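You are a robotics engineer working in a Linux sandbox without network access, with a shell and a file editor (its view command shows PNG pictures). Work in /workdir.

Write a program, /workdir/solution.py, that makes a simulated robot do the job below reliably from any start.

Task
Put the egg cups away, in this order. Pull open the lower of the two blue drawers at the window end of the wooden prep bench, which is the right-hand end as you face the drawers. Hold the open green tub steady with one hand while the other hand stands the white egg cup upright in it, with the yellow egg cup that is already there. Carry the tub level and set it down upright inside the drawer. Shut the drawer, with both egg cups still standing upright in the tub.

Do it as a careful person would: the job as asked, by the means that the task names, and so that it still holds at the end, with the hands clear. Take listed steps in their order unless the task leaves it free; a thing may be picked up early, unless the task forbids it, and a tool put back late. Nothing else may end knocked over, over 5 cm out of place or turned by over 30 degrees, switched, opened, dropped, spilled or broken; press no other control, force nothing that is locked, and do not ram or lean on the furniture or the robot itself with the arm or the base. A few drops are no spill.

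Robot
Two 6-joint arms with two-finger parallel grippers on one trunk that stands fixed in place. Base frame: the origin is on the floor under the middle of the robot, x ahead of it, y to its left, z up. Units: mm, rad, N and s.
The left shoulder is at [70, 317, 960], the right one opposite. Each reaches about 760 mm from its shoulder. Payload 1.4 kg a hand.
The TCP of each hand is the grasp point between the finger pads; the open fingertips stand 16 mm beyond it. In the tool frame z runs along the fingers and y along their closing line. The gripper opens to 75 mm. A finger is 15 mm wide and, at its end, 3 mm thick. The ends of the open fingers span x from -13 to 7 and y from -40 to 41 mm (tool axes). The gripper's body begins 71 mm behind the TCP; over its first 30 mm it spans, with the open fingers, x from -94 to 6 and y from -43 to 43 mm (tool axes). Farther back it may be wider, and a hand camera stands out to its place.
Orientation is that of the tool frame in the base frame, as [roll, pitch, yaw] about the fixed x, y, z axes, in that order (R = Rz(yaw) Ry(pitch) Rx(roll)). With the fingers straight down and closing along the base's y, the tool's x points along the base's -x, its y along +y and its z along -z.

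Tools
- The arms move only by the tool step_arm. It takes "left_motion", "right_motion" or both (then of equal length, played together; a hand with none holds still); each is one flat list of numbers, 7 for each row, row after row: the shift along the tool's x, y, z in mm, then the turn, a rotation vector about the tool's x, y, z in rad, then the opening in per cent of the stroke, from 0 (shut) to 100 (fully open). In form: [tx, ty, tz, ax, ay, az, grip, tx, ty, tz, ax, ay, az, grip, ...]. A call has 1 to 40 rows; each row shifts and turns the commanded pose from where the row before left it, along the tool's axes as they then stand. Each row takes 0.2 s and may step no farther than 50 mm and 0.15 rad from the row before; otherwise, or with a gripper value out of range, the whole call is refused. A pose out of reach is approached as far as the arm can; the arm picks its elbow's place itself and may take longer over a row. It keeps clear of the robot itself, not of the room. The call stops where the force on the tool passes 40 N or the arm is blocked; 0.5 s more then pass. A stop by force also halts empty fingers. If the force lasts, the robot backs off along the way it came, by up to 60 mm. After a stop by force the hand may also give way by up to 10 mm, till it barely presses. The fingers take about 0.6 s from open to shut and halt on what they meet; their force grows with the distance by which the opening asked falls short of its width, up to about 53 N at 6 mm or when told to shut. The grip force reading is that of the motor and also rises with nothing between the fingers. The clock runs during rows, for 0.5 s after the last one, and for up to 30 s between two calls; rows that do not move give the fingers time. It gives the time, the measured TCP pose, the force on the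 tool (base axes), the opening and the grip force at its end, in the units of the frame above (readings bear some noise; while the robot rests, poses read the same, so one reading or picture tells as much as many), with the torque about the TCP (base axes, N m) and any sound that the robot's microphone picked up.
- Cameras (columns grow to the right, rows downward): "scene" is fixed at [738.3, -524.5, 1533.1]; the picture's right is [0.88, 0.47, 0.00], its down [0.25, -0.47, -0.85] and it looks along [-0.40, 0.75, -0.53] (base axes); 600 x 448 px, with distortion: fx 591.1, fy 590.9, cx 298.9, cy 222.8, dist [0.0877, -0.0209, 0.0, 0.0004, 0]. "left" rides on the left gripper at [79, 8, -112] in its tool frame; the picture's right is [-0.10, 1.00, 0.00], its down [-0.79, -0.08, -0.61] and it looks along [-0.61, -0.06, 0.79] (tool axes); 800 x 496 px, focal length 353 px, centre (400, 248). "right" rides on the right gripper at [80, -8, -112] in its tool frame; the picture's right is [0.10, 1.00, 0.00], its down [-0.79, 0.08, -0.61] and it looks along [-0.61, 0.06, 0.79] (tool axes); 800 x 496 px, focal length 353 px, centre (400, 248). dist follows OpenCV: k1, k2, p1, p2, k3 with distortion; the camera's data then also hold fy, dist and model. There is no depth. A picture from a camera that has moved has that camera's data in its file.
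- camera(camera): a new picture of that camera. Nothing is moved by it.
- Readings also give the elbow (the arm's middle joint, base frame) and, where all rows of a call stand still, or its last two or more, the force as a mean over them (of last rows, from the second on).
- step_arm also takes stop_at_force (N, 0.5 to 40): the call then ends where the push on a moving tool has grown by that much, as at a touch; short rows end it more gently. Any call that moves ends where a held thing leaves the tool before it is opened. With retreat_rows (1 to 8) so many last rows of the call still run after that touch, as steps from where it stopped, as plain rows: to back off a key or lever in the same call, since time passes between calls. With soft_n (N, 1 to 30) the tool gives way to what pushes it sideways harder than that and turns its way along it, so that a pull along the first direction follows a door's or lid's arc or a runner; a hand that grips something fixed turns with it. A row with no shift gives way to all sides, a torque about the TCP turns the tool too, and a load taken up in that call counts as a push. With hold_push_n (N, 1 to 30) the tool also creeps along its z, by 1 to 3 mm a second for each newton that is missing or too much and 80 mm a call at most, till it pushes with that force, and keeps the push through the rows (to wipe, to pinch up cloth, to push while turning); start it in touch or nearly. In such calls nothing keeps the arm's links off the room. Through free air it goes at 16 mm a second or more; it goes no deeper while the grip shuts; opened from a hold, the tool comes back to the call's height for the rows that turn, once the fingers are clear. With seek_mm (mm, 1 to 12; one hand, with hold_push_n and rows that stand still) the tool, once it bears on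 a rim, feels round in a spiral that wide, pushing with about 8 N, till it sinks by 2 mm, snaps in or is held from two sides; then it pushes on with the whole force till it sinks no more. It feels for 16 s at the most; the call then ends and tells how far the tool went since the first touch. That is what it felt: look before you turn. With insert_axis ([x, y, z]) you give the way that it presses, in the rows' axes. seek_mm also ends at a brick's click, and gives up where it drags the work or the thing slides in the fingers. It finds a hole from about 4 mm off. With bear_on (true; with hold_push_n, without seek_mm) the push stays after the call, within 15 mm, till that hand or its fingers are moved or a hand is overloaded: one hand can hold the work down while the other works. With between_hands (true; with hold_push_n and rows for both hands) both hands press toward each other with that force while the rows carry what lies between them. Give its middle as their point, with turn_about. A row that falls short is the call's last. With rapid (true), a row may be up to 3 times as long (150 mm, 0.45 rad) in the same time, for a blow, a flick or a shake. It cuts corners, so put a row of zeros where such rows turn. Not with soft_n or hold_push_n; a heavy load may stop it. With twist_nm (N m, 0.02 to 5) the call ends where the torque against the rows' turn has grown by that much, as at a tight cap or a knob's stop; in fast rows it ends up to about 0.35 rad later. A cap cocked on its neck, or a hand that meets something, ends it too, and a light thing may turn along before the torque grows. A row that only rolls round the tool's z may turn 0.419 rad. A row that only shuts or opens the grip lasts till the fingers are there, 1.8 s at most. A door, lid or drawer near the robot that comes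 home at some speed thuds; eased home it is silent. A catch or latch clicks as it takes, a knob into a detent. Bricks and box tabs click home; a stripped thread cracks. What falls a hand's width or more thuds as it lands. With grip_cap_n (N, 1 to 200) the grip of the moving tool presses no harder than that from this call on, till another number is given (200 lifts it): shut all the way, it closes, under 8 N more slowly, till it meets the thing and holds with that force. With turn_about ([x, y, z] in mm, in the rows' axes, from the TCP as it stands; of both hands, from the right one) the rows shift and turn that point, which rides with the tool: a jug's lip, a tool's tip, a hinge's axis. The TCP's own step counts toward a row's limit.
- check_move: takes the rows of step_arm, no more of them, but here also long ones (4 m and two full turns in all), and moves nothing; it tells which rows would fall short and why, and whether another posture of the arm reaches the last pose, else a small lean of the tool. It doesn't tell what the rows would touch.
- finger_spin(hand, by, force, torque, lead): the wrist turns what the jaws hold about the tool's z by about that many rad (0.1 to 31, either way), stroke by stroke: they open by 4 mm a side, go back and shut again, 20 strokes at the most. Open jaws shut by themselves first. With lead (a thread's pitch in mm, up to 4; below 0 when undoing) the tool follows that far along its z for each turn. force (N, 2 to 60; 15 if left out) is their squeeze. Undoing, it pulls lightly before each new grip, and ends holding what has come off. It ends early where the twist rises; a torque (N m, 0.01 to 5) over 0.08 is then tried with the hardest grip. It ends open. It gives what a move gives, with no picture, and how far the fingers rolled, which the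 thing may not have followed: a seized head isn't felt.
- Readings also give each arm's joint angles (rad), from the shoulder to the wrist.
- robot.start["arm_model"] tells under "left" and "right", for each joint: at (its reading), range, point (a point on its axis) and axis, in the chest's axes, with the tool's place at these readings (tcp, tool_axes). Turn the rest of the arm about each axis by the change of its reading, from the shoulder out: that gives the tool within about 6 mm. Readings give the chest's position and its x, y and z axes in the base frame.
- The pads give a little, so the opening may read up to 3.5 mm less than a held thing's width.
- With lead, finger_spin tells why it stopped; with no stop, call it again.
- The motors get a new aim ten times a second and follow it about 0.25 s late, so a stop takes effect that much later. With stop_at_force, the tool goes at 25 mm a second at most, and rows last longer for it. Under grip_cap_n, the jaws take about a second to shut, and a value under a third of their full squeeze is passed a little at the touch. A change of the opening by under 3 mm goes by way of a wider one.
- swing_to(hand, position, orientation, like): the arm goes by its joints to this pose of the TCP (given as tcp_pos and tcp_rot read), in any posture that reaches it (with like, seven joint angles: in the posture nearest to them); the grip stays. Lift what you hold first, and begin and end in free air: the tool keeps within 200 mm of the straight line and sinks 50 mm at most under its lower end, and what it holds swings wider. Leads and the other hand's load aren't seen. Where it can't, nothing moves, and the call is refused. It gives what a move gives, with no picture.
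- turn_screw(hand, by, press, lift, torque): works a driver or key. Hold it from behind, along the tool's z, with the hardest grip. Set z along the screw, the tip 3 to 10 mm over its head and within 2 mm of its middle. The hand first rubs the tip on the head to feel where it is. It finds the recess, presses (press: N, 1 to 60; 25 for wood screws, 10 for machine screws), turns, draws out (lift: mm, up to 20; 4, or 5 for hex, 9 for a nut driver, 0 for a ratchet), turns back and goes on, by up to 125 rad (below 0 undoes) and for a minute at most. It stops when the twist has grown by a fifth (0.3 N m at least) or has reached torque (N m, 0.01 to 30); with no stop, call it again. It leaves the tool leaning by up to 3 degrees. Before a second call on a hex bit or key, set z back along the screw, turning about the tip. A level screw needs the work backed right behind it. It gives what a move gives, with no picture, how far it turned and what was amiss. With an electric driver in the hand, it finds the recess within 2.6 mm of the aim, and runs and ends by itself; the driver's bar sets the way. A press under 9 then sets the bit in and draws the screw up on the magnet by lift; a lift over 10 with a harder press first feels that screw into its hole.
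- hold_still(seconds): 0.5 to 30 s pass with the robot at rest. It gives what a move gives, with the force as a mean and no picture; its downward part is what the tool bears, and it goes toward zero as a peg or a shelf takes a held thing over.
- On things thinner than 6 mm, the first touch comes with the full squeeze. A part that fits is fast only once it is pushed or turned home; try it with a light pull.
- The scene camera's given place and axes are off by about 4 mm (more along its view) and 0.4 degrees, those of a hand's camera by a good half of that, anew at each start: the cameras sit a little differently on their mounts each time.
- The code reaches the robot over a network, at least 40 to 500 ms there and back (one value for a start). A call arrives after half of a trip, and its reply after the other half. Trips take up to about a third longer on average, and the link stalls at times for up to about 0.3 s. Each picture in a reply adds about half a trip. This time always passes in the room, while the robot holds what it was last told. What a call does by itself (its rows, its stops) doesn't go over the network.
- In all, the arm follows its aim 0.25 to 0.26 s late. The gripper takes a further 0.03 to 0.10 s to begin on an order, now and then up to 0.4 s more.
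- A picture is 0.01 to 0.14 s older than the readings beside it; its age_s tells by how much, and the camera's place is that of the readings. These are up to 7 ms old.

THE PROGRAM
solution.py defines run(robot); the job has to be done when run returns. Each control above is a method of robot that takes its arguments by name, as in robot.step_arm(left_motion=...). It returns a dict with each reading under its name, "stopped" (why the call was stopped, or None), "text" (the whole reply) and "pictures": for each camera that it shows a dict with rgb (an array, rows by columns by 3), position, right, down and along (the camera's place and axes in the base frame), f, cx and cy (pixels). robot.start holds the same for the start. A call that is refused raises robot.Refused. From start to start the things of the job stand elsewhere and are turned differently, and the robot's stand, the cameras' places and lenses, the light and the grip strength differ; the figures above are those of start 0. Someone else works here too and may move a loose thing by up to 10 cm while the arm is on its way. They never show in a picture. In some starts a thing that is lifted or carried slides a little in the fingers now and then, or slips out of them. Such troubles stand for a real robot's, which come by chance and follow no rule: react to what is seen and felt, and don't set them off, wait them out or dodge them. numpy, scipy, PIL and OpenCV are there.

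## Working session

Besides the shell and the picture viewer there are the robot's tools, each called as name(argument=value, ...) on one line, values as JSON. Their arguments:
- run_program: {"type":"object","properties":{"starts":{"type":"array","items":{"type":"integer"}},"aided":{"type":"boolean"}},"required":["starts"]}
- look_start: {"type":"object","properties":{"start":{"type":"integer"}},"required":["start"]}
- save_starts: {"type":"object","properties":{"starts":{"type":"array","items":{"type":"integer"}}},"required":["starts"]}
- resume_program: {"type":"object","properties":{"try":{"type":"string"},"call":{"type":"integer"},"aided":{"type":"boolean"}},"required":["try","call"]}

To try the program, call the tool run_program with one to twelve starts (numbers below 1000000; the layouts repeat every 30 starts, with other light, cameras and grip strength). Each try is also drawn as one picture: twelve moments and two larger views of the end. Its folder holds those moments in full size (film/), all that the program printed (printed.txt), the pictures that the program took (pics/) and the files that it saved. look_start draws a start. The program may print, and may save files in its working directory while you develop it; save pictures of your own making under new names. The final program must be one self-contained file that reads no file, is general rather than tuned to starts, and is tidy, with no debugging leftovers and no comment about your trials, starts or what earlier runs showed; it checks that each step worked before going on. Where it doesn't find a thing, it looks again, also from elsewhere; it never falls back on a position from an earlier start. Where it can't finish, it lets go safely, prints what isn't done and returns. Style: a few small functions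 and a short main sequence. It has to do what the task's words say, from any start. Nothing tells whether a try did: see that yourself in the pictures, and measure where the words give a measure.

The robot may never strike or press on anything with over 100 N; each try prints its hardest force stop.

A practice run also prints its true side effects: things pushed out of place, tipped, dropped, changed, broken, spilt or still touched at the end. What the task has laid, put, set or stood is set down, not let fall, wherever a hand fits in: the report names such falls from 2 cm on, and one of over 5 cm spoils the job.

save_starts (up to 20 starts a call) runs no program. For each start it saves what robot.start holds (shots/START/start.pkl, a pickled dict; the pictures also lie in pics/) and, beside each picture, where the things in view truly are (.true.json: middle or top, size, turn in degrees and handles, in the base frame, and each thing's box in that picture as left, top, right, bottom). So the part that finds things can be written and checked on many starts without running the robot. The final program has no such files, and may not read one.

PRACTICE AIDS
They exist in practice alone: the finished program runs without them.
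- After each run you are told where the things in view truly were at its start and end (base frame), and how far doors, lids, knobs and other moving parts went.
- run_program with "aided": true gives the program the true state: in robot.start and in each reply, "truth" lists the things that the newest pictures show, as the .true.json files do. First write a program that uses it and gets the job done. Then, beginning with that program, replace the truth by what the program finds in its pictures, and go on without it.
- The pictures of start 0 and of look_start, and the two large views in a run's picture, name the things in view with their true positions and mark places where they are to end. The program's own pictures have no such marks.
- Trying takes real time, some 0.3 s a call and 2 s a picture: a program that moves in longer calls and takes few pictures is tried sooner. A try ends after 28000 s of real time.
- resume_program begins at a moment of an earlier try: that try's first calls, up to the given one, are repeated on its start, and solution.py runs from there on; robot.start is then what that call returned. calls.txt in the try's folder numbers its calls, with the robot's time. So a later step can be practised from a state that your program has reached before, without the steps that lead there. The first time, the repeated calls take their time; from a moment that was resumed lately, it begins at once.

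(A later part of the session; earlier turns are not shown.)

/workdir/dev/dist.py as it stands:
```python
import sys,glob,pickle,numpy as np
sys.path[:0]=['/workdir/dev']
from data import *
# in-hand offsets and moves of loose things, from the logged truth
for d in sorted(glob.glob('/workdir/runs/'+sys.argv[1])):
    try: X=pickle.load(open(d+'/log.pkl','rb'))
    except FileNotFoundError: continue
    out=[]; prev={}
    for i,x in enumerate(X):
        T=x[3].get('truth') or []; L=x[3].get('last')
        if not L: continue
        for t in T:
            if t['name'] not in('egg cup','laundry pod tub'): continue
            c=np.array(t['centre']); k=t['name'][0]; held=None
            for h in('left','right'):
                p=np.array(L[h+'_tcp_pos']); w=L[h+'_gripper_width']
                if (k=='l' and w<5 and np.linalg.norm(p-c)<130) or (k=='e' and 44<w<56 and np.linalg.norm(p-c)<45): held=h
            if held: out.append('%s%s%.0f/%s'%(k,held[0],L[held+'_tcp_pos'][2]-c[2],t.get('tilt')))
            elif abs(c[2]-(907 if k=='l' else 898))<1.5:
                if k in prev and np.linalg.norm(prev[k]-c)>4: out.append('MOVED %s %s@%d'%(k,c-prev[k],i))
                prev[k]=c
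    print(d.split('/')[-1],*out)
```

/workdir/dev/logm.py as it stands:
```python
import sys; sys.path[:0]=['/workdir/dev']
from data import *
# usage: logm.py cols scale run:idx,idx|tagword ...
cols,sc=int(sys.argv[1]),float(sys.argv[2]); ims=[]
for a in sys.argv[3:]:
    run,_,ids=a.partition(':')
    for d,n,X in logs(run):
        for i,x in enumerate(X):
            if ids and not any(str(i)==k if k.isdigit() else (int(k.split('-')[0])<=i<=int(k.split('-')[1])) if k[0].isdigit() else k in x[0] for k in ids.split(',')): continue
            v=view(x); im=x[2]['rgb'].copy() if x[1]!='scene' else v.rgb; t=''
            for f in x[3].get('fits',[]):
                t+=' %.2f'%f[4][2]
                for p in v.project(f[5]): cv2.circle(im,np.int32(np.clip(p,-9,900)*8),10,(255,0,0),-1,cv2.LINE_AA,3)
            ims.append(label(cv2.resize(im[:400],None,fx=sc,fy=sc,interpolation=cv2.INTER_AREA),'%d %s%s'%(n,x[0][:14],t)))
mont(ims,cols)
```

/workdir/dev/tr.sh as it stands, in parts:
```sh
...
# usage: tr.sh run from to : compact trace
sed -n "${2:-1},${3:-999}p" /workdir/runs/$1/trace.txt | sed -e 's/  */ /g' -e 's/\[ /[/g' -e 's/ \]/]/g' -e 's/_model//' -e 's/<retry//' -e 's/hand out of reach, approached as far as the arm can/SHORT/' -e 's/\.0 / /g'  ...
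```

run_program(starts=[4,20,19,21,29,26], aided=true)

```text
start 4: the program ran to its end; ended at 236 s after 99 calls; force stops 0; side effects: none; picture: runs/014_start4/film.png
truly, at the start (base frame, mm): fourth lower bench drawer from the left middle [762.0, -51.0, 619.0], slid to 0.0 (shut 0.0, open 405.0); egg cup middle [579.0, 291.0, 898.0], turned -85.0 degrees; laundry pod tub middle [620.0, -30.0, 907.0], turned 90.0 degrees; pod tub top [620.0, -30.0, 884.0], turned 90.0 degrees; egg cup middle [635.0, -55.0, 902.0], turned 90.0 degrees; third upper bench drawer from the left middle [763.0, 383.0, 754.0], slid to 0.0 (shut 0.0, open 405.0)
truly, at the end (base frame, mm): fourth lower bench drawer from the left middle [762.0, -51.0, 619.0], slid to 0.5 (shut 0.0, open 405.0); egg cup middle [809.0, -23.0, 620.0], turned -163.0 degrees; laundry pod tub middle [809.0, -63.0, 625.0], turned 89.0 degrees
truly, parts that move: fourth lower bench drawer from the left slides from 0 (shut) to 405 (open) mm: 0 at the start, 0 to 337.5 on the way, 0.5 at the end; third upper bench drawer from the left slides from 0 (shut) to 405 (open) mm: 0 at the start, 0 to 0 on the way, 0 at the end; fourth upper bench drawer from the left slides from 0 (shut) to 405 (open) mm: 0 at the start, 0 to 0 on the way, 0 at the end; third lower bench drawer from the left slides from 0 (shut) to 405 (open) mm: -0 at the start, -0 to -0 on the way, -0 at the end

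start 20: the program ran to its end; ended at 225 s after 103 calls; force stops 0; side effects: none; picture: runs/014_start20/film.png
truly, at the start (base frame, mm): fourth lower bench drawer from the left middle [762.0, -151.0, 619.0], slid to 0.0 (shut 0.0, open 405.0); egg cup middle [690.0, 78.0, 898.0], turned -122.0 degrees; laundry pod tub middle [620.0, -130.0, 907.0], turned 90.0 degrees; pod tub top [620.0, -130.0, 884.0], turned 90.0 degrees; egg cup middle [635.0, -155.0, 902.0], turned 90.0 degrees; third upper bench drawer from the left middle [763.0, 283.0, 754.0], slid to 0.0 (shut 0.0, open 405.0); fourth upper bench drawer from the left middle [763.0, -151.0, 754.0], slid to 0.0 (shut 0.0, open 405.0)
truly, at the end (base frame, mm): fourth lower bench drawer from the left middle [762.0, -151.0, 619.0], slid to 0.4 (shut 0.0, open 405.0); egg cup middle [821.0, -132.0, 620.0], turned -178.0 degrees; laundry pod tub middle [819.0, -170.0, 625.0], turned 91.0 degrees
truly, parts that move: fourth lower bench drawer from the left slides from 0 (shut) to 405 (open) mm: 0 at the start, 0 to 342.6 on the way, 0.4 at the end; third upper bench drawer from the left slides from 0 (shut) to 405 (open) mm: 0 at the start, 0 to 0 on the way, 0 at the end; fourth upper bench drawer from the left slides from 0 (shut) to 405 (open) mm: 0 at the start, 0 to 0 on the way, 0 at the end

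start 19: the program ran to its end; ended at 271 s after 119 calls; force stops 0; side effects: ramekin tipped; picture: runs/014_start19/film.png
truly, at the start (base frame, mm): fourth lower bench drawer from the left middle [762.0, -51.0, 619.0], slid to 0.0 (shut 0.0, open 405.0); egg cup middle [742.0, 108.0, 898.0], turned 15.0 degrees; laundry pod tub middle [620.0, -30.0, 907.0], turned 90.0 degrees; egg cup middle [635.0, -55.0, 902.0], turned 90.0 degrees; third upper bench drawer from the left middle [763.0, 383.0, 754.0], slid to 0.0 (shut 0.0, open 405.0)
truly, at the end (base frame, mm): fourth lower bench drawer from the left middle [407.0, -51.0, 619.0], slid to 355.0 (shut 0.0, open 405.0); egg cup middle [599.0, 89.0, 900.0], turned 35.0 degrees; laundry pod tub middle [614.0, -35.0, 907.0], turned 90.0 degrees; pod tub top [614.0, -35.0, 884.0], turned 90.0 degrees; fourth lower bench drawer from the left top [463.0, -51.0, 598.0], turned -90.0 degrees; egg cup middle [628.0, -60.0, 902.0], turned 89.0 degrees
truly, parts that move: fourth lower bench drawer from the left slides from 0 (shut) to 405 (open) mm: 0 at the start, 0 to 355 on the way, 355 at the end; third upper bench drawer from the left slides from 0 (shut) to 405 (open) mm: 0 at the start, 0 to 0 on the way, 0 at the end; fourth upper bench drawer from the left slides from 0 (shut) to 405 (open) mm: 0 at the start, 0 to 0 on the way, 0 at the end
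Trying again: the far egg cup is held by the fingertips alone, and is set down nearer
Trying again: what the left hand held has slipped out
Trying again: the white egg cup was not found
Trying again: the white egg cup was not found
Stopped: the white egg cup was not found. Not done: standing the egg cup in the tub, stowing the tub, shutting the drawer.

start 21: the program ran to its end; ended at 254 s after 115 calls; force stops 0; side effects: none; picture: runs/014_start21/film.png
truly, at the start (base frame, mm): fourth lower bench drawer from the left middle [762.0, -101.0, 619.0], slid to 0.0 (shut 0.0, open 405.0); egg cup middle [764.0, 63.0, 898.0], turned 165.0 degrees; laundry pod tub middle [620.0, -80.0, 907.0], turned 90.0 degrees; pod tub top [620.0, -80.0, 884.0], turned 90.0 degrees; egg cup middle [635.0, -105.0, 902.0], turned 90.0 degrees; third upper bench drawer from the left middle [763.0, 333.0, 754.0], slid to 0.0 (shut 0.0, open 405.0); fourth upper bench drawer from the left middle [763.0, -101.0, 754.0], slid to 0.0 (shut 0.0, open 405.0)
truly, at the end (base frame, mm): fourth lower bench drawer from the left middle [407.0, -101.0, 619.0], slid to 354.7 (shut 0.0, open 405.0); egg cup middle [780.0, 138.0, 898.0], turned 175.0 degrees; laundry pod tub middle [617.0, -81.0, 907.0], turned 90.0 degrees; pod tub top [617.0, -81.0, 884.0], turned 90.0 degrees; fourth lower bench drawer from the left top [463.0, -101.0, 598.0], turned -90.0 degrees; egg cup middle [632.0, -106.0, 902.0], turned 90.0 degrees
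truly, parts that move: fourth lower bench drawer from the left slides from 0 (shut) to 405 (open) mm: 0 at the start, 0 to 354.7 on the way, 354.7 at the end; third upper bench drawer from the left slides from 0 (shut) to 405 (open) mm: 0 at the start, 0 to 0 on the way, 0 at the end; fourth upper bench drawer from the left slides from 0 (shut) to 405 (open) mm: 0 at the start, 0 to 0 on the way, 0 at the end
Trying again: the left hand has missed its grip
Trying again: the left hand has missed its grip
Trying again: the white egg cup was not found
Trying again: the white egg cup was not found
Stopped: the white egg cup was not found. Not done: standing the egg cup in the tub, stowing the tub, shutting the drawer.

start 29: the program ran to its end; ended at 223 s after 97 calls; force stops 0; side effects: none; picture: runs/014_start29/film.png
truly, at the start (base frame, mm): fourth lower bench drawer from the left middle [812.0, -151.0, 619.0], slid to 0.0 (shut 0.0, open 405.0); egg cup middle [648.0, 78.0, 898.0], turned 73.0 degrees; laundry pod tub middle [670.0, -130.0, 907.0], turned 90.0 degrees; pod tub top [670.0, -130.0, 884.0], turned 90.0 degrees; egg cup middle [685.0, -155.0, 902.0], turned 90.0 degrees; third upper bench drawer from the left middle [813.0, 283.0, 754.0], slid to 0.0 (shut 0.0, open 405.0)
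truly, at the end (base frame, mm): fourth lower bench drawer from the left middle [811.0, -151.0, 619.0], slid to 1.0 (shut 0.0, open 405.0); egg cup middle [871.0, -133.0, 620.0], turned 20.0 degrees; laundry pod tub middle [871.0, -173.0, 625.0], turned 91.0 degrees
truly, parts that move: fourth lower bench drawer from the left slides from 0 (shut) to 405 (open) mm: 0 at the start, 0 to 358.7 on the way, 1 at the end; third upper bench drawer from the left slides from 0 (shut) to 405 (open) mm: 0 at the start, 0 to 0 on the way, 0 at the end; fourth upper bench drawer from the left slides from 0 (shut) to 405 (open) mm: 0 at the start, 0 to 0 on the way, 0 at the end

start 26: the program ran to its end; ended at 242 s after 111 calls; force stops 1, the hardest at 40 N; side effects: none; picture: runs/014_start26/film.png
truly, at the start (base frame, mm): fourth lower bench drawer from the left middle [646.0, 503.0, 619.0], slid to 0.0 (shut 0.0, open 405.0); egg cup middle [476.0, 616.0, 898.0], turned 88.0 degrees; laundry pod tub middle [530.0, 417.0, 907.0], turned 135.0 degrees; pod tub top [530.0, 417.0, 884.0], turned 135.0 degrees; third upper bench drawer from the left middle [339.0, 810.0, 754.0], slid to 0.0 (shut 0.0, open 405.0); third lower bench drawer from the left middle [339.0, 810.0, 619.0], slid to -0.0 (shut 0.0, open 405.0); orange half middle [448.0, 884.0, 911.0], turned 135.0 degrees; egg middle [522.0, 758.0, 913.0], turned -39.0 degrees; orange half middle [380.0, 952.0, 911.0], turned 135.0 degrees; juice glass middle [282.0, 1019.0, 928.0], turned 135.0 degrees; egg middle [571.0, 708.0, 913.0], turned -37.0 degrees; small board middle [438.0, 948.0, 887.0], turned 135.0 degrees; egg middle [560.0, 797.0, 913.0], turned -30.0 degrees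; egg tray middle [587.0, 771.0, 888.0], turned 135.0 degrees; orange half middle [502.0, 943.0, 911.0], turned 135.0 degrees; egg cup middle [559.0, 410.0, 902.0], turned 135.0 degrees
truly, at the end (base frame, mm): fourth lower bench drawer from the left middle [646.0, 503.0, 619.0], slid to -0.0 (shut 0.0, open 405.0)
truly, parts that move: fourth lower bench drawer from the left slides from 0 (shut) to 405 (open) mm: 0 at the start, 0 to 361 on the way, -0 at the end; third upper bench drawer from the left slides from 0 (shut) to 405 (open) mm: 0 at the start, 0 to 0 on the way, 0 at the end; third lower bench drawer from the left slides from 0 (shut) to 405 (open) mm: -0 at the start, -0 to -0 on the way, -0 at the end; fourth upper bench drawer from the left slides from 0 (shut) to 405 (open) mm: 0 at the start, 0 to 0 on the way, 0 at the end
Trying again: the hand missed the drawer
```

```bash
cd /workdir && python dev/sum.py '014*'; python dev/dist.py '014*' | cut -c1-300
```

```text
014_start19 b89 b81 b87 b81 P301 P362 t97 t98 t++ p50 t93 S-1 c91 c91 s56 c82 c82 c77 c77 p31 <<Trying again: the far egg cup is held by the fingertips alone, and is set down nearer>> c88 c88 s70 c83 c83 c83 c83 p44 t89 S-5 t67 <<Trying again: what the left hand held has slipped out>> c19 c18 s30 c19 c19 s31 c17 c17 s22 c18 c45 s32 c18 c18 s29 <<Trying again: the white egg cup was not found>> c19 c19 s28 c19 c19 s29 c19 c18 s23 c19 c18 s30 c18 c18 s31 <<Trying again: the white egg cup was not found>> c18 c18 s29 c18 c17 s23 c21 c19 s21 c18 c18 s31 c18 c18 s37 <<Stopped: the white egg cup was not found. Not done: standing the egg cup in the tub, stowing the tub, shutting the drawer.>> | tilt 2 60 | #72 STOP go<carry<stand_cup
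014_start20 b88 b92 b88 b79 P279 P340 t++ t++ t++ p50 t93 S2 c90 c90 s72 c86 c86 c71 c71 p37 t95 S2 t90 t86 t85 cy97 cy97 [ 15 -26 4] [ 1 37 4] t89 S1 t98 cy++ cy97 [ 14 -25 3] [ 1 36 4] P267 P0 b95 b96 H0.12 | tilt 5 5 | #97 click
014_start21 b90 b84 b87 b80 P300 P361 t99 t98 t96 p50 t96 S-3 c86 c88 s42 c84 c82 c22 c67 p30 <<Trying again: the left hand has missed its grip>> c66 c68 s23 c59 c62 c64 c42 p30 <<Trying again: the left hand has missed its grip>> c18 c18 s23 c17 c53 s24 c17 c17 s16 c18 c17 s23 c17 c17 s29 <<Trying again: the white egg cup was not found>> c17 c18 s21 c17 c51 s24 c17 c15 s16 c17 c17 s23 c17 c53 s29 <<Trying again: the white egg cup was not found>> c17 c17 s23 c18 c59 s23 c17 c18 s16 c18 c33 s24 c17 c50 s29 <<Stopped: the white egg cup was not found. Not done: standing the egg cup in the tub, stowing the tub, shutting the drawer.>> | tilt 1 1 | #42 short:fetch_cup:pose from this posture; #43 short:fetch_cup:pose from this posture; #44 short:fetch_cup:pose from this posture; #45 short:fetch_cup:pose from this posture; #47 short:fetch_cup:the arm is stretched; #48 short:fetch_cup:the arm is stretched; #49 short:fetch_cup:the arm is stretched; #50 short:fetch_cup:the arm is stretched
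014_start26 b86 b97 b86 b91 P353 t95 t++ t85 p50 t83 S-4 t88 S4 t87 t92 p36 c84 c84 s69 c75 c75 c65 c62 p50 t70 S2 t82 t83 t90 cy93 cy96 [ 15 -24 4] [ 0 37 4] t69 S3 t++ cy++ cy++ [ 14 -24 4] [-0 36 4] <<Trying again: the hand missed the drawer>> p55 P-12 b88 b92 H0.25 | tilt 3 5 | #93 STOP go<take_hold<slide; #105 click
014_start29 b96 b97 b89 b79 P318 P364 t++ t++ t++ p46 t65 S-1 c94 c93 s68 c84 c83 c82 c82 p44 t51 S-3 t83 t85 t89 cy96 cy97 [ 15 -24 4] [ 0 40 4] t94 S-2 t99 cy++ cy99 [ 15 -24 3] [-0 39 4] P308 P10 b94 b98 H1.00 | tilt 3 3 | #91 click
014_start4 b89 b83 b87 b77 P273 P335 t++ t++ t++ p50 t96 S0 c94 c94 s32 c84 c84 c85 c85 p50 t95 S-1 t76 t85 t89 cy96 cy96 [ 15 -25 4] [-0 40 4] t95 S0 t97 cy++ cy99 [ 14 -26 3] [-1 39 4] P264 P2 b88 b89 H0.24 | tilt 3 3 | #93 click
014_start19 lr1/0 lr1/2 lr2/2 lr1/2 MOVED e [-67.   1.   0.]@11 lr1/1 lr2/1 lr2/1 el21/2 lr1/1 el21/2 lr1/1 lr2/2 lr1/2 lr1/2 lr2/2 lr2/2 lr2/2 lr1/2 lr1/2 lr1/2 lr1/2 lr2/2 lr2/2 lr2/2 lr2/2 lr1/2 lr1/2
014_start20 lr4/2 lr3/1 lr2/1 lr3/1 el21/0 lr3/1 el21/0 lr3/1 el19/1 lr2/1 el20/0 lr2/1 lr4/1 lr-1/5
014_start21 lr-4/0 lr-3/1 lr-3/1 MOVED e [-7. 75.  0.]@10 lr-3/1 lr-3/1 lr-3/1 lr-3/1 MOVED e [23.  0.  0.]@14 lr-4/1 lr-4/1 lr-4/1 lr-4/1 lr-4/1 lr-4/1 lr-3/1 lr-3/1 lr-3/1 lr-3/1 lr-3/1 lr-3/1 lr-3/1 lr-3/1 lr-3/1
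014_start26 ll-18/0 ll-9/1 ll-9/1 ll-9/1 lr17/3 lr17/3 lr17/3 el1/1 lr18/3 el1/1 lr18/3 el2/1 lr17/3 el4/5 lr17/3 lr18/3 lr25/1
014_start29 lr5/1 lr3/1 lr3/1 lr3/1 el8/2 lr3/1 el8/2 lr3/1 el7/1 lr3/1 el7/3 lr3/1 lr4/0 lr2/3
014_start4 lr4/1 lr1/1 lr1/1 lr1/1 el10/1 lr1/1 el10/1 lr1/1 el11/1 lr1/1 el12/2 lr1/1 lr3/1 lr3/3
```

```bash
cd /workdir && grep -n "#5[5-9] \|#6[0-9] \|#7[0-6] " runs/014_start19/trace.txt | sed -e 's/  */ /g' | cut -c1-330; python dev/logm.py 3 0.55 '014_start19:10-17'
```

```text
76: #55 125.5 l press<set_down<free [652 116 928] lag [-1.3 0.8 2.8] w 50.3 
78: #56 127.2 l grip<set_down<free [652 116 928] lag [-1.3 0.7 2.7] w 59.3 
79: #57 130.1 l set_down<free<retry [644 118 967] lag [ -0.7 0.6 -13.8] w 59.3 
80: #58 134.6 l go<free<retry [ 289 316 1061] lag [ 2.1 -0.6 -0.1] w 59.3 
81: #59 137.9 l go<find_cup<fetch_cup [ 500 210 1089] lag [-0.4 1. 2.2] w 75.2 
82: #60 [pic 11 left] egg[675, 109, 898] t0 y20.0 lau[440, -6, 930] t1 y129.0 egg[467, -16, 924] t1 y129.0
86: #61 142.0 l go<fetch_cup<stand_cup [619 116 997] lag [0.3 0.4 5.2] w 75.2 
87: #62 [pic 12 left] egg[675, 109, 898] t0 y20.0 lau[440, -6, 930] t1 y129.0 egg[467, -15, 925] t1 y130.0
90: #63 145.0 l go<fetch_cup<stand_cup [647 114 955] lag [-0.2 -2.4 6.5] w 75.2 
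91: #64 [pic 13 left] egg[675, 109, 898] t0 y20.0 lau[440, -6, 930] t1 y129.0 egg[467, -15, 925] t1 y130.0
95: #65 148.8 l go<fetch_cup<stand_cup [672 114 915] lag [-1.8 -0.6 4.2] w 75.2 
96: #66 150.0 l go<fetch_cup<stand_cup [676 112 919] lag [ 0.4 -0.4 5.3] w 75.2 
97: #67 152.7 l grip<take_up<fetch_cup [676 112 919] lag [ 0.4 -0.9 5.5] w 50.5 
98: #68 155.3 l go<carry<fetch_cup [637 124 971] lag [ 0.5 -1. -12.4] w 50.2 
99: #69 156.4 l go<carry<fetch_cup [636 124 988] lag [ -0.7 -0.7 -12.8] w 50.2 
100: #70 [pic 14 left] egg[636, 122, 967] t2 y19.0 lau[440, -5, 931] t1 y129.0 egg[467, -15, 925] t1 y130.0
101: #71 [pic 15 right] egg[636, 122, 967] t2 y19.0 lau[440, -5, 931] t1 y129.0 egg[467, -15, 925] t1 y130.0
104: #72 160.6 l go<carry<stand_cup [ 513 108 1029] lag [169.9 26.5 -43.7] w 26.4 stopped in row 11 (left hand): the held thing left the tool; the commanded pose is now the measured one stopped in row 11 (left hand): the held thing left the tool; the commanded pose is now the measured one
105: #73 [pic 16 left] egg[578, 86, 900] t60 y-14.0 lau[439, -7, 929] t2 y129.0 egg[466, -17, 924] t2 y129.0
107: #74 164.7 l go<carry<stand_cup [445 -5 994] lag [0.6 1.7 1.2] w 0.2 
109: #75 166.6 l grip<free<retry [446 -5 994] lag [1.3 1. 0.9] w 29.8 
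110: #76 170.6 l go<free<retry [ 311 291 1032] lag [ 1.5 -0.5 -3.6] w 29.8 
```

View /workdir/dev/m.png

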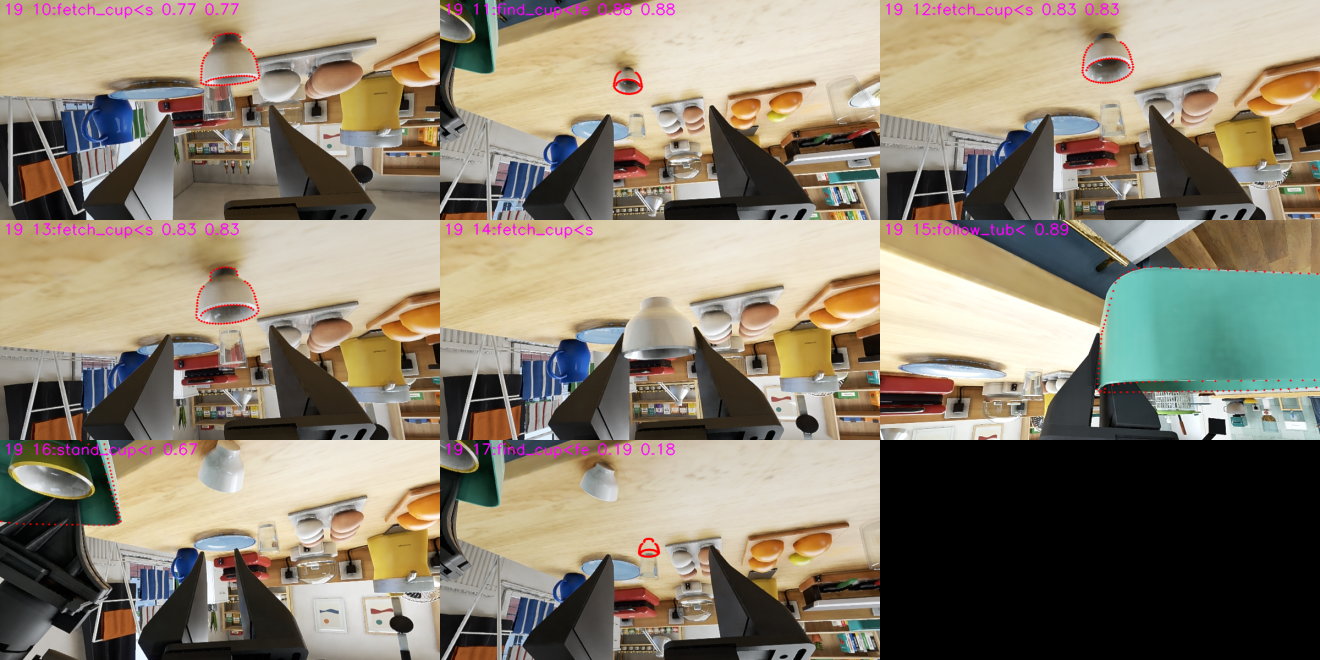

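```bash
cd /workdir && sed -n 52,80p runs/014_start21/trace.txt | sed -e 's/  */ /g' -e 's/hand out of reach, approached as far as the arm can/SHORT/' | cut -c1-190; echo; grep -n -A14 "#90 " runs/014_start26/trace.txt | sed -e 's/  */ /g' | cut -c1-230;  python dev/logm.py 3 0.55 '014_start21:9-14'
```

```text
 #40 92.4 l go<find_cup<fetch_cup [ 501 177 1072] lag [-0.6 1.3 0.5] w 74.7 
 #41 [pic 8 left] egg[764, 63, 898] t0 y165.0 lau[442, -9, 936] t1 y130.0 egg[470, -19, 931] t1 y130.0
 fit cup_model q 0.86 seen [766.8 66.7 880.5] head -0.0 lean 0.2 d [ 3.6 -5.7 0.5]
 fit cup_model q 0.88 seen [772.9 64.6 877.1] head -0.0 lean 0.3 d [ 9.7 -7.8 -2.9]
>> spot [773.8 63.6 880. ] 0.42
 #42 95.5 l go<fetch_cup<stand_cup [ 592 122 1056] lag [-23. 13.7 17.5] w 74.7 left SHORT: row 6 (row 6: the arm can't take that pose from this posture; short by 5.0 mm and 0.0 rad)
 #43 96.6 l go<fetch_cup<stand_cup [ 594 122 1044] lag [-19.6 11.8 5.9] w 74.7 left SHORT: row 2 (row 2: the arm can't take that pose from this posture; short by 7.0 mm and 0.0 rad)
 #44 97.5 l go<fetch_cup<stand_cup [ 596 121 1042] lag [-18.3 11.2 3.5] w 74.7 left SHORT: row 1 (row 1: the arm can't take that pose from this posture; short by 22.0 mm and 0.017 rad)
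 #45 98.3 l go<fetch_cup<stand_cup [ 596 119 1044] lag [-17.6 9.3 4.9] w 74.7 left SHORT: row 1 (row 1: the arm can't take that pose from this posture; short by 20.0 mm and 0.017 rad)
 #46 [pic 9 left] egg[764, 63, 898] t0 y165.0 lau[442, -9, 936] t1 y130.0 egg[469, -19, 931] t1 y130.0
 fit cup_model q 0.84 seen [765.2 65.9 872.9] head 0.0 lean 0.5 d [-8.6 2.2 -7.1]
 fit cup_model q 0.82 seen [761.7 67. 875. ] head -0.0 lean 0.2 d [-12.1 3.3 -5. ]
 #47 101.7 l go<fetch_cup<stand_cup [710 82 958] lag [-8.8 -1.1 10.6] w 74.7 left SHORT: row 9 (row 9: the arm is stretched; short by 10.0 mm and 0.017 rad)
 #48 102.6 l go<fetch_cup<stand_cup [710 82 944] lag [-8. -0.6 -3.6] w 74.7 left SHORT: row 1 (row 1: the arm is stretched; short by 8.0 mm and 0.0 rad)
 #49 103.7 l go<fetch_cup<stand_cup [707 86 921] lag [-11.4 2.8 -27. ] w 74.7 left SHORT: row 1 (row 1: the arm is stretched; short by 6.0 mm and 0.0 rad)
 #50 104.6 l go<fetch_cup<stand_cup [714 84 949] lag [-4.5 0.7 1. ] w 74.7 left SHORT: row 1 (row 1: the arm is stretched; short by 23.0 mm and 0.035 rad)
 #51 [pic 10 left] egg[757, 138, 898] t0 y167.0 lau[441, -9, 936] t1 y130.0 egg[469, -19, 931] t1 y130.0
 fit cup_model q 0.22 seen [770.2 85.8 875.7] head 0.0 lean 0.8 d [ 3.4 20.7 -4.3]
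 fit cup_model q 0.67 seen [774.4 -0.3 890.2] head -0.0 lean 0.4 d [ 7.6 -65.5 10.2]
>> spare -55.63 30.00
 #52 106.6 l go<fetch_cup<stand_cup [712 82 945] lag [-42.4 71.7 16.9] w 74.7 left SHORT: row 2 (row 2: the arm is stretched; short by 5.0 mm and 0.0 rad)
 #53 107.7 l go<fetch_cup<stand_cup [713 81 946] lag [-42.2 70.7 17.7] w 74.7 left SHORT: row 2 (row 2: the arm is stretched; short by 6.0 mm and 0.0 rad)
 #54 108.7 l go<fetch_cup<stand_cup [715 78 958] lag [-40. 68.4 29.9] w 74.7 left SHORT: row 2 (row 2: the arm is stretched; short by 6.0 mm and 0.0 rad)
 #55 109.8 l go<fetch_cup<stand_cup [716 77 952] lag [-39.1 66.8 23.8] w 74.7 left SHORT: row 2 (row 2: the arm is stretched; short by 6.0 mm and 0.0 rad)
 #56 114.8 l grip<take_up<fetch_cup [714 76 947] lag [-1.7 -0.2 -4.6] w 0.1 
>> Trying again: the left hand has missed its grip
 #57 117.3 l grip<free<retry [715 78 952] lag [-1. 0.8 0.2] w 29.7 
 #58 118.6 l go<free<retry [704 80 993] lag [ 413.3 -241.5 -50.3] w 29.7 left SHORT: row 3 (row 3: the arm is stretched; short by 19.0 mm and 0.0 rad)
 #59 123.5 l go<free<retry [ 294 320 1045] lag [ 3.6 -2.1 0.8] w 29.7 

130: #90 189.1 r go<stow_tub [ 276 -308 1029] lag [-1.1 2.4 -4.2] w 24.0 
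131- #91 193.6 l take_hold<slide<retry [259 102 737] lag [ 2.6 -0.7 2.9] w 37.4 
132- #92 196.0 l go<take_hold<slide [246 103 680] lag [ 2.2 -1.9 5.1] w 37.6 
133- #93 198.3 l go<take_hold<slide [243 103 655] lag [ 0.8 -1.3 27.3] w 37.8 stopped in row 8 (left hand): the force on the tool passed its limit at 40 N (the readings are from after the stop); the commanded pose is now the measu
134- #94 199.8 l grip<slide<retry [243 102 655] lag [ 0.2 -0.5 -0.2] w 37.8 stops so far: 1, the hardest at 40 N
135- #95 202.0 l slide<retry<shut [257 102 751] lag [-0.4 -0.2 -3.9] w 37.8 stops so far: 1, the hardest at 40 N
136- #96 204.7 l slide<retry<shut [292 103 925] lag [-1.3 0.9 -3.7] w 37.8 stops so far: 1, the hardest at 40 N
137->> Trying again: the hand missed the drawer
138- #97 207.6 l take_hold<slide<retry [265 98 741] lag [ 4.7 -3.3 4.7] w 37.8 stops so far: 1, the hardest at 40 N
139- #98 [pic 21 left] egg[441, 300, 620] t0 y16.0 lau[462, 271, 625] t0 y128.0 egg[490, 261, 620] t0 y129.0
140- fit panel_model q 0.55 seen [276.3 100. -0.8] head 46.2 lean 1.8 d [37.2 12. -0.8]
141- #99 210.8 l go<take_hold<slide [260 115 676] lag [ 1.5 -7.9 3.8] w 37.9 stops so far: 1, the hardest at 40 N
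142- #100 211.8 l go<take_hold<slide [261 116 676] lag [ -0.4 -11.3 3.1] w 37.3 stops so far: 1, the hardest at 40 N
143- #101 214.1 l go<take_hold<slide [268 124 633] lag [ -1.9 -13.5 3.8] w 37.3 stops so far: 1, the hardest at 40 N
144- #102 215.8 l grip<take_hold<slide [267 125 632] lag [ -3.1 -12.5 1.9] w 10.4 stops so far: 1, the hardest at 40 N
```

View /workdir/dev/m.png

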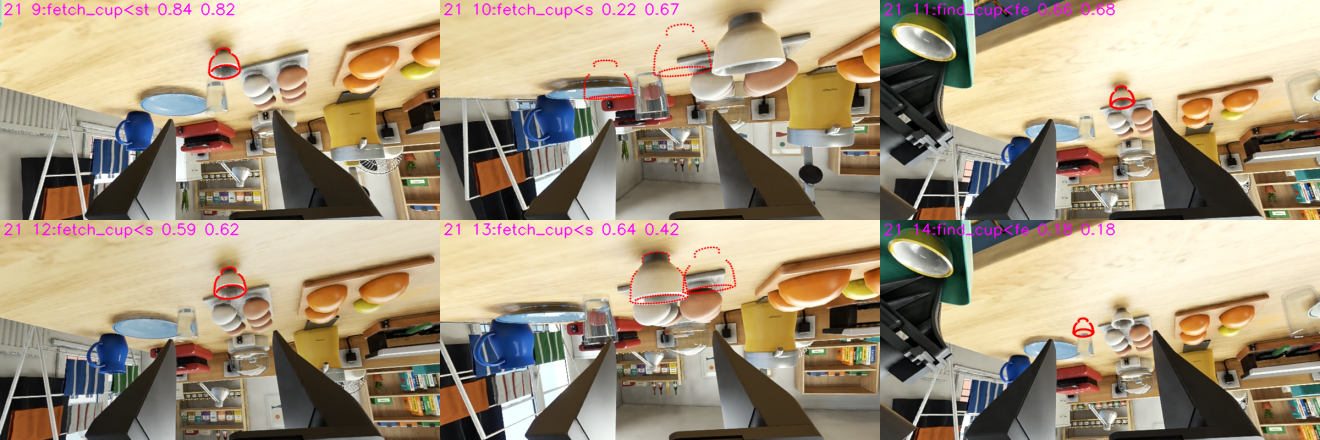

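```bash
cd /workdir && sed -n '8,22p;108,130p' runs/014_start26/trace.txt | sed -e 's/  */ /g' | cut -c1-150; grep -h "pic.*right" runs/014_start{4,20,29}/trace.txt | grep "62[0-9]\]\|6[3-9][0-9]\]" | cut -c1-140
```

```text
 #6 [pic 2 left] egg[476, 616, 898] t0 y88.0 lau[530, 417, 907] t0 y135.0 egg[559, 410, 902] t0 y135.0
 fit bench_model q 0.86 seen [478.8 344.8 -1. ] head 40.4 lean 3.0 d [-16.2 13.2 -1. ]
 #7 17.4 l go<take_hold<slide [473 328 668] lag [-0.1 -1.4 4.7] w 37.5 
 #8 [pic 3 left] egg[476, 616, 898] t0 y88.0 lau[530, 417, 907] t0 y135.0 egg[559, 410, 902] t0 y135.0
 fit bench_model q 0.91 seen [478.4 312.6 -4.2] head 44.5 lean 2.1 d [-16.6 -19. -4.2]
 #9 20.8 l go<take_hold<slide [502 344 632] lag [ 1.7 -2.5 3.9] w 37.5 
 #10 22.5 l grip<take_hold<slide [500 344 630] lag [ 0.1 -2.5 1.9] w 11.8 
 #11 31.2 l press<slide<retry [243 98 639] lag [18.7 12.8 8.2] w 11.4 
 #12 33.1 l press<slide<retry [246 100 639] lag [ 2.5 -1.4 1.6] w 11.4 
>> pulled 353.26 11.40
 #13 34.8 l grip<slide<retry [243 97 639] lag [ 0.4 -3.8 2.1] w 37.5 
 #14 37.0 l slide<retry<open [253 103 732] lag [-5.2 2.2 -4.7] w 37.5 
 #15 39.9 l slide<retry<open [295 94 908] lag [-3.4 -0.6 -5.3] w 37.5 
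 #16 43.4 l go<open [ 300 334 1035] lag [ 1.7 -0.4 -4.6] w 37.5 
 #17 [pic 4 scene] egg[476, 616, 898] t0 y88.0 lau[530, 417, 907] t0 y135.0 egg[559, 410, 902] t0 y135.0
 #75 152.3 l go<stand_cup<retry [ 300 343 1022] lag [ 2.5 -0.3 -1.2] w 61.5 
 #76 159.6 r go<carry<stow_tub [492 204 683] lag [-6.3 -5.2 -8. ] w 2.3 
 #77 [pic 19 right] egg[423, 284, 654] t1 y17.0 lau[446, 255, 658] t1 y130.0 egg[473, 245, 652] t1 y130.0
 fit tub_model q 0.69 seen [448.5 252.2 641. ] head 44.7 lean 1.3 d [ 1. 1.7 -3.6]
>> slid 3.59
 #78 162.8 r go<carry<set_down [496 210 652] lag [-4. -2.9 -3.4] w 2.3 
 #79 163.8 r go<carry<set_down [496 210 652] lag [-1.7 0.4 1.2] w 2.3 
 #80 164.9 r go<carry<set_down [497 211 652] lag [1.2 4.3 6.1] w 2.3 
 #81 166.0 r go<carry<set_down [497 211 653] lag [ 4. 7.6 11.2] w 2.3 
 #82 168.8 r press<set_down<stow_tub [501 215 652] lag [13.8 18.4 37.9] w 2.3 
 #83 171.5 r press<set_down<stow_tub [502 217 655] lag [ 5. 9. 14.3] w 2.3 
>> down [15.3 1.7 20.5]
 #84 173.2 r grip<set_down<stow_tub [501 215 653] lag [ 3.7 7. 12. ] w 24.0 
 #85 175.8 r set_down<stow_tub [488 200 685] lag [ -3.4 -1. -11.2] w 24.0 
 #86 178.1 r stow_tub [484 196 738] lag [-0.5 1.1 -7.9] w 24.0 
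 #87 180.4 r go<check_cups<stow_tub [376 219 758] lag [0.5 1.8 5. ] w 24.0 
 #88 181.5 r go<check_cups<stow_tub [374 220 747] lag [-0.3 3. 6.7] w 24.0 
 #89 [pic 20 right] egg[436, 296, 620] t0 y16.0 lau[458, 266, 625] t0 y128.0 egg[486, 257, 620] t0 y129.0
 fit tub_model q 1.00 seen [458.1 278.5 606.1] head 43.2 lean 1.7 d [ 7.8 24. 8.1]
 fit cup_in_tub_model q 1.00 seen [485.7 270.2 610. ] head 43.2 lean 1.7 d [10.5 10. 0.6]
 fit cup_in_tub_model q 1.00 seen [432.4 304.6 611.6] head 43.2 lean 1.7 d [ 2.3 -3.7 0.5]
>> cups [ 14.5 -24.9 4.3] 1.00 [-0.8 36.7 4.6] 1.00
 #90 189.1 r go<stow_tub [ 276 -308 1029] lag [-1.1 2.4 -4.2] w 24.0 
  #69 [pic 16 right] egg[460, -25, 683] t3 y-162.0 lau[461, -65, 689] t3 y90.0 egg[476, -90, 684] t3 y90.0
  #77 [pic 17 right] egg[472, -23, 620] t0 y-163.0 lau[472, -63, 625] t0 y89.0 egg[487, -88, 620] t0 y89.0
  #97 [pic 18 right] egg[809, -23, 620] t0 y-163.0 lau[809, -63, 625] t0 y89.0 egg[823, -88, 620] t0 y89.0
  #73 [pic 16 right] egg[461, -130, 677] t5 y-177.0 lau[461, -167, 682] t5 y92.0 egg[476, -191, 675] t5 y92.0
  #81 [pic 17 right] egg[478, -132, 620] t0 y-178.0 lau[477, -170, 625] t0 y91.0 egg[492, -193, 620] t0 y92.0
  #101 [pic 18 right] egg[821, -132, 620] t0 y-178.0 lau[819, -170, 625] t0 y91.0 egg[834, -193, 620] t0 y92.0
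  #66 [pic 16 right] egg[498, -128, 684] t3 y21.0 lau[499, -167, 689] t3 y92.0 egg[515, -191, 683] t3 y92.0
  #74 [pic 17 right] egg[519, -133, 620] t0 y20.0 lau[519, -173, 625] t0 y91.0 egg[534, -197, 620] t0 y91.0
  #95 [pic 18 right] egg[871, -133, 620] t0 y20.0 lau[871, -173, 625] t0 y91.0 egg[887, -197, 620] t0 y91.0
```

View /workdir/runs/014_start26/film.png

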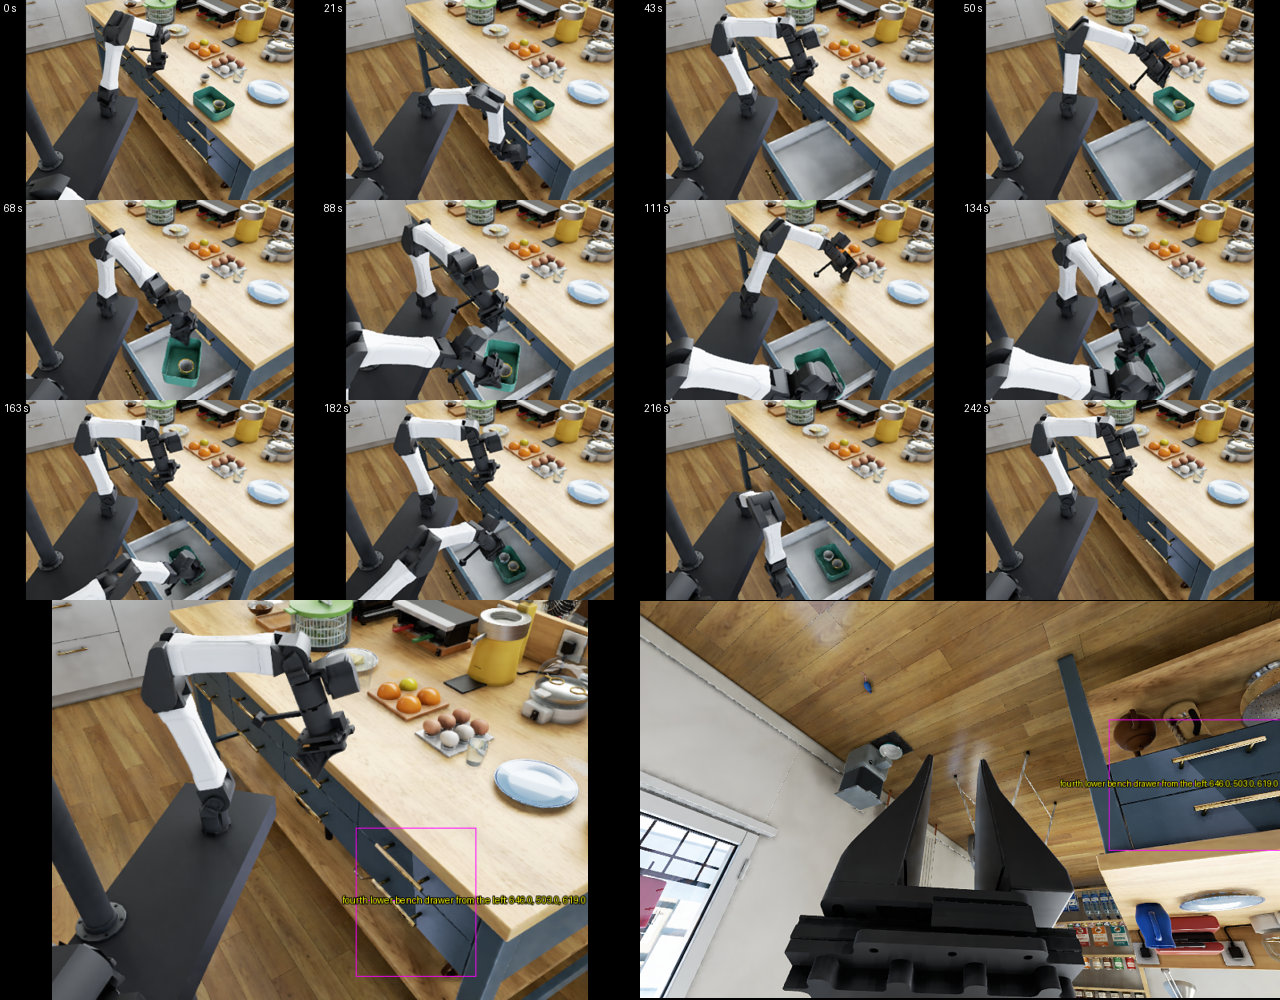

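```bash
cd /workdir && python dev/logm.py 2 0.9 '014_start26:20,21'; grep -h "down" runs/014*/trace.txt | grep ">>" | tr '\n' ' '
```

```text
>> Trying again: the far egg cup is held by the fingertips alone, and is set down nearer >> down [-0.  -0.1 -0.5] >> down [-2.6 -2.1 13.9] >> down [1.9 0.5 2.7] >> down [ 8.1 -0.1 -4. ] >> down [1.2 0.4 2.7] >> down [ 2.7 -1.1  5.2] >> down [15.3  1.7 20.5] >> down [ 3.1 -0.8  1. ] >> down [ 8.6 -1.8 -4.8] >> down [ 5.4 -0.4 -0.3] >> down [ 3.6  2.3 -6.1] 
```

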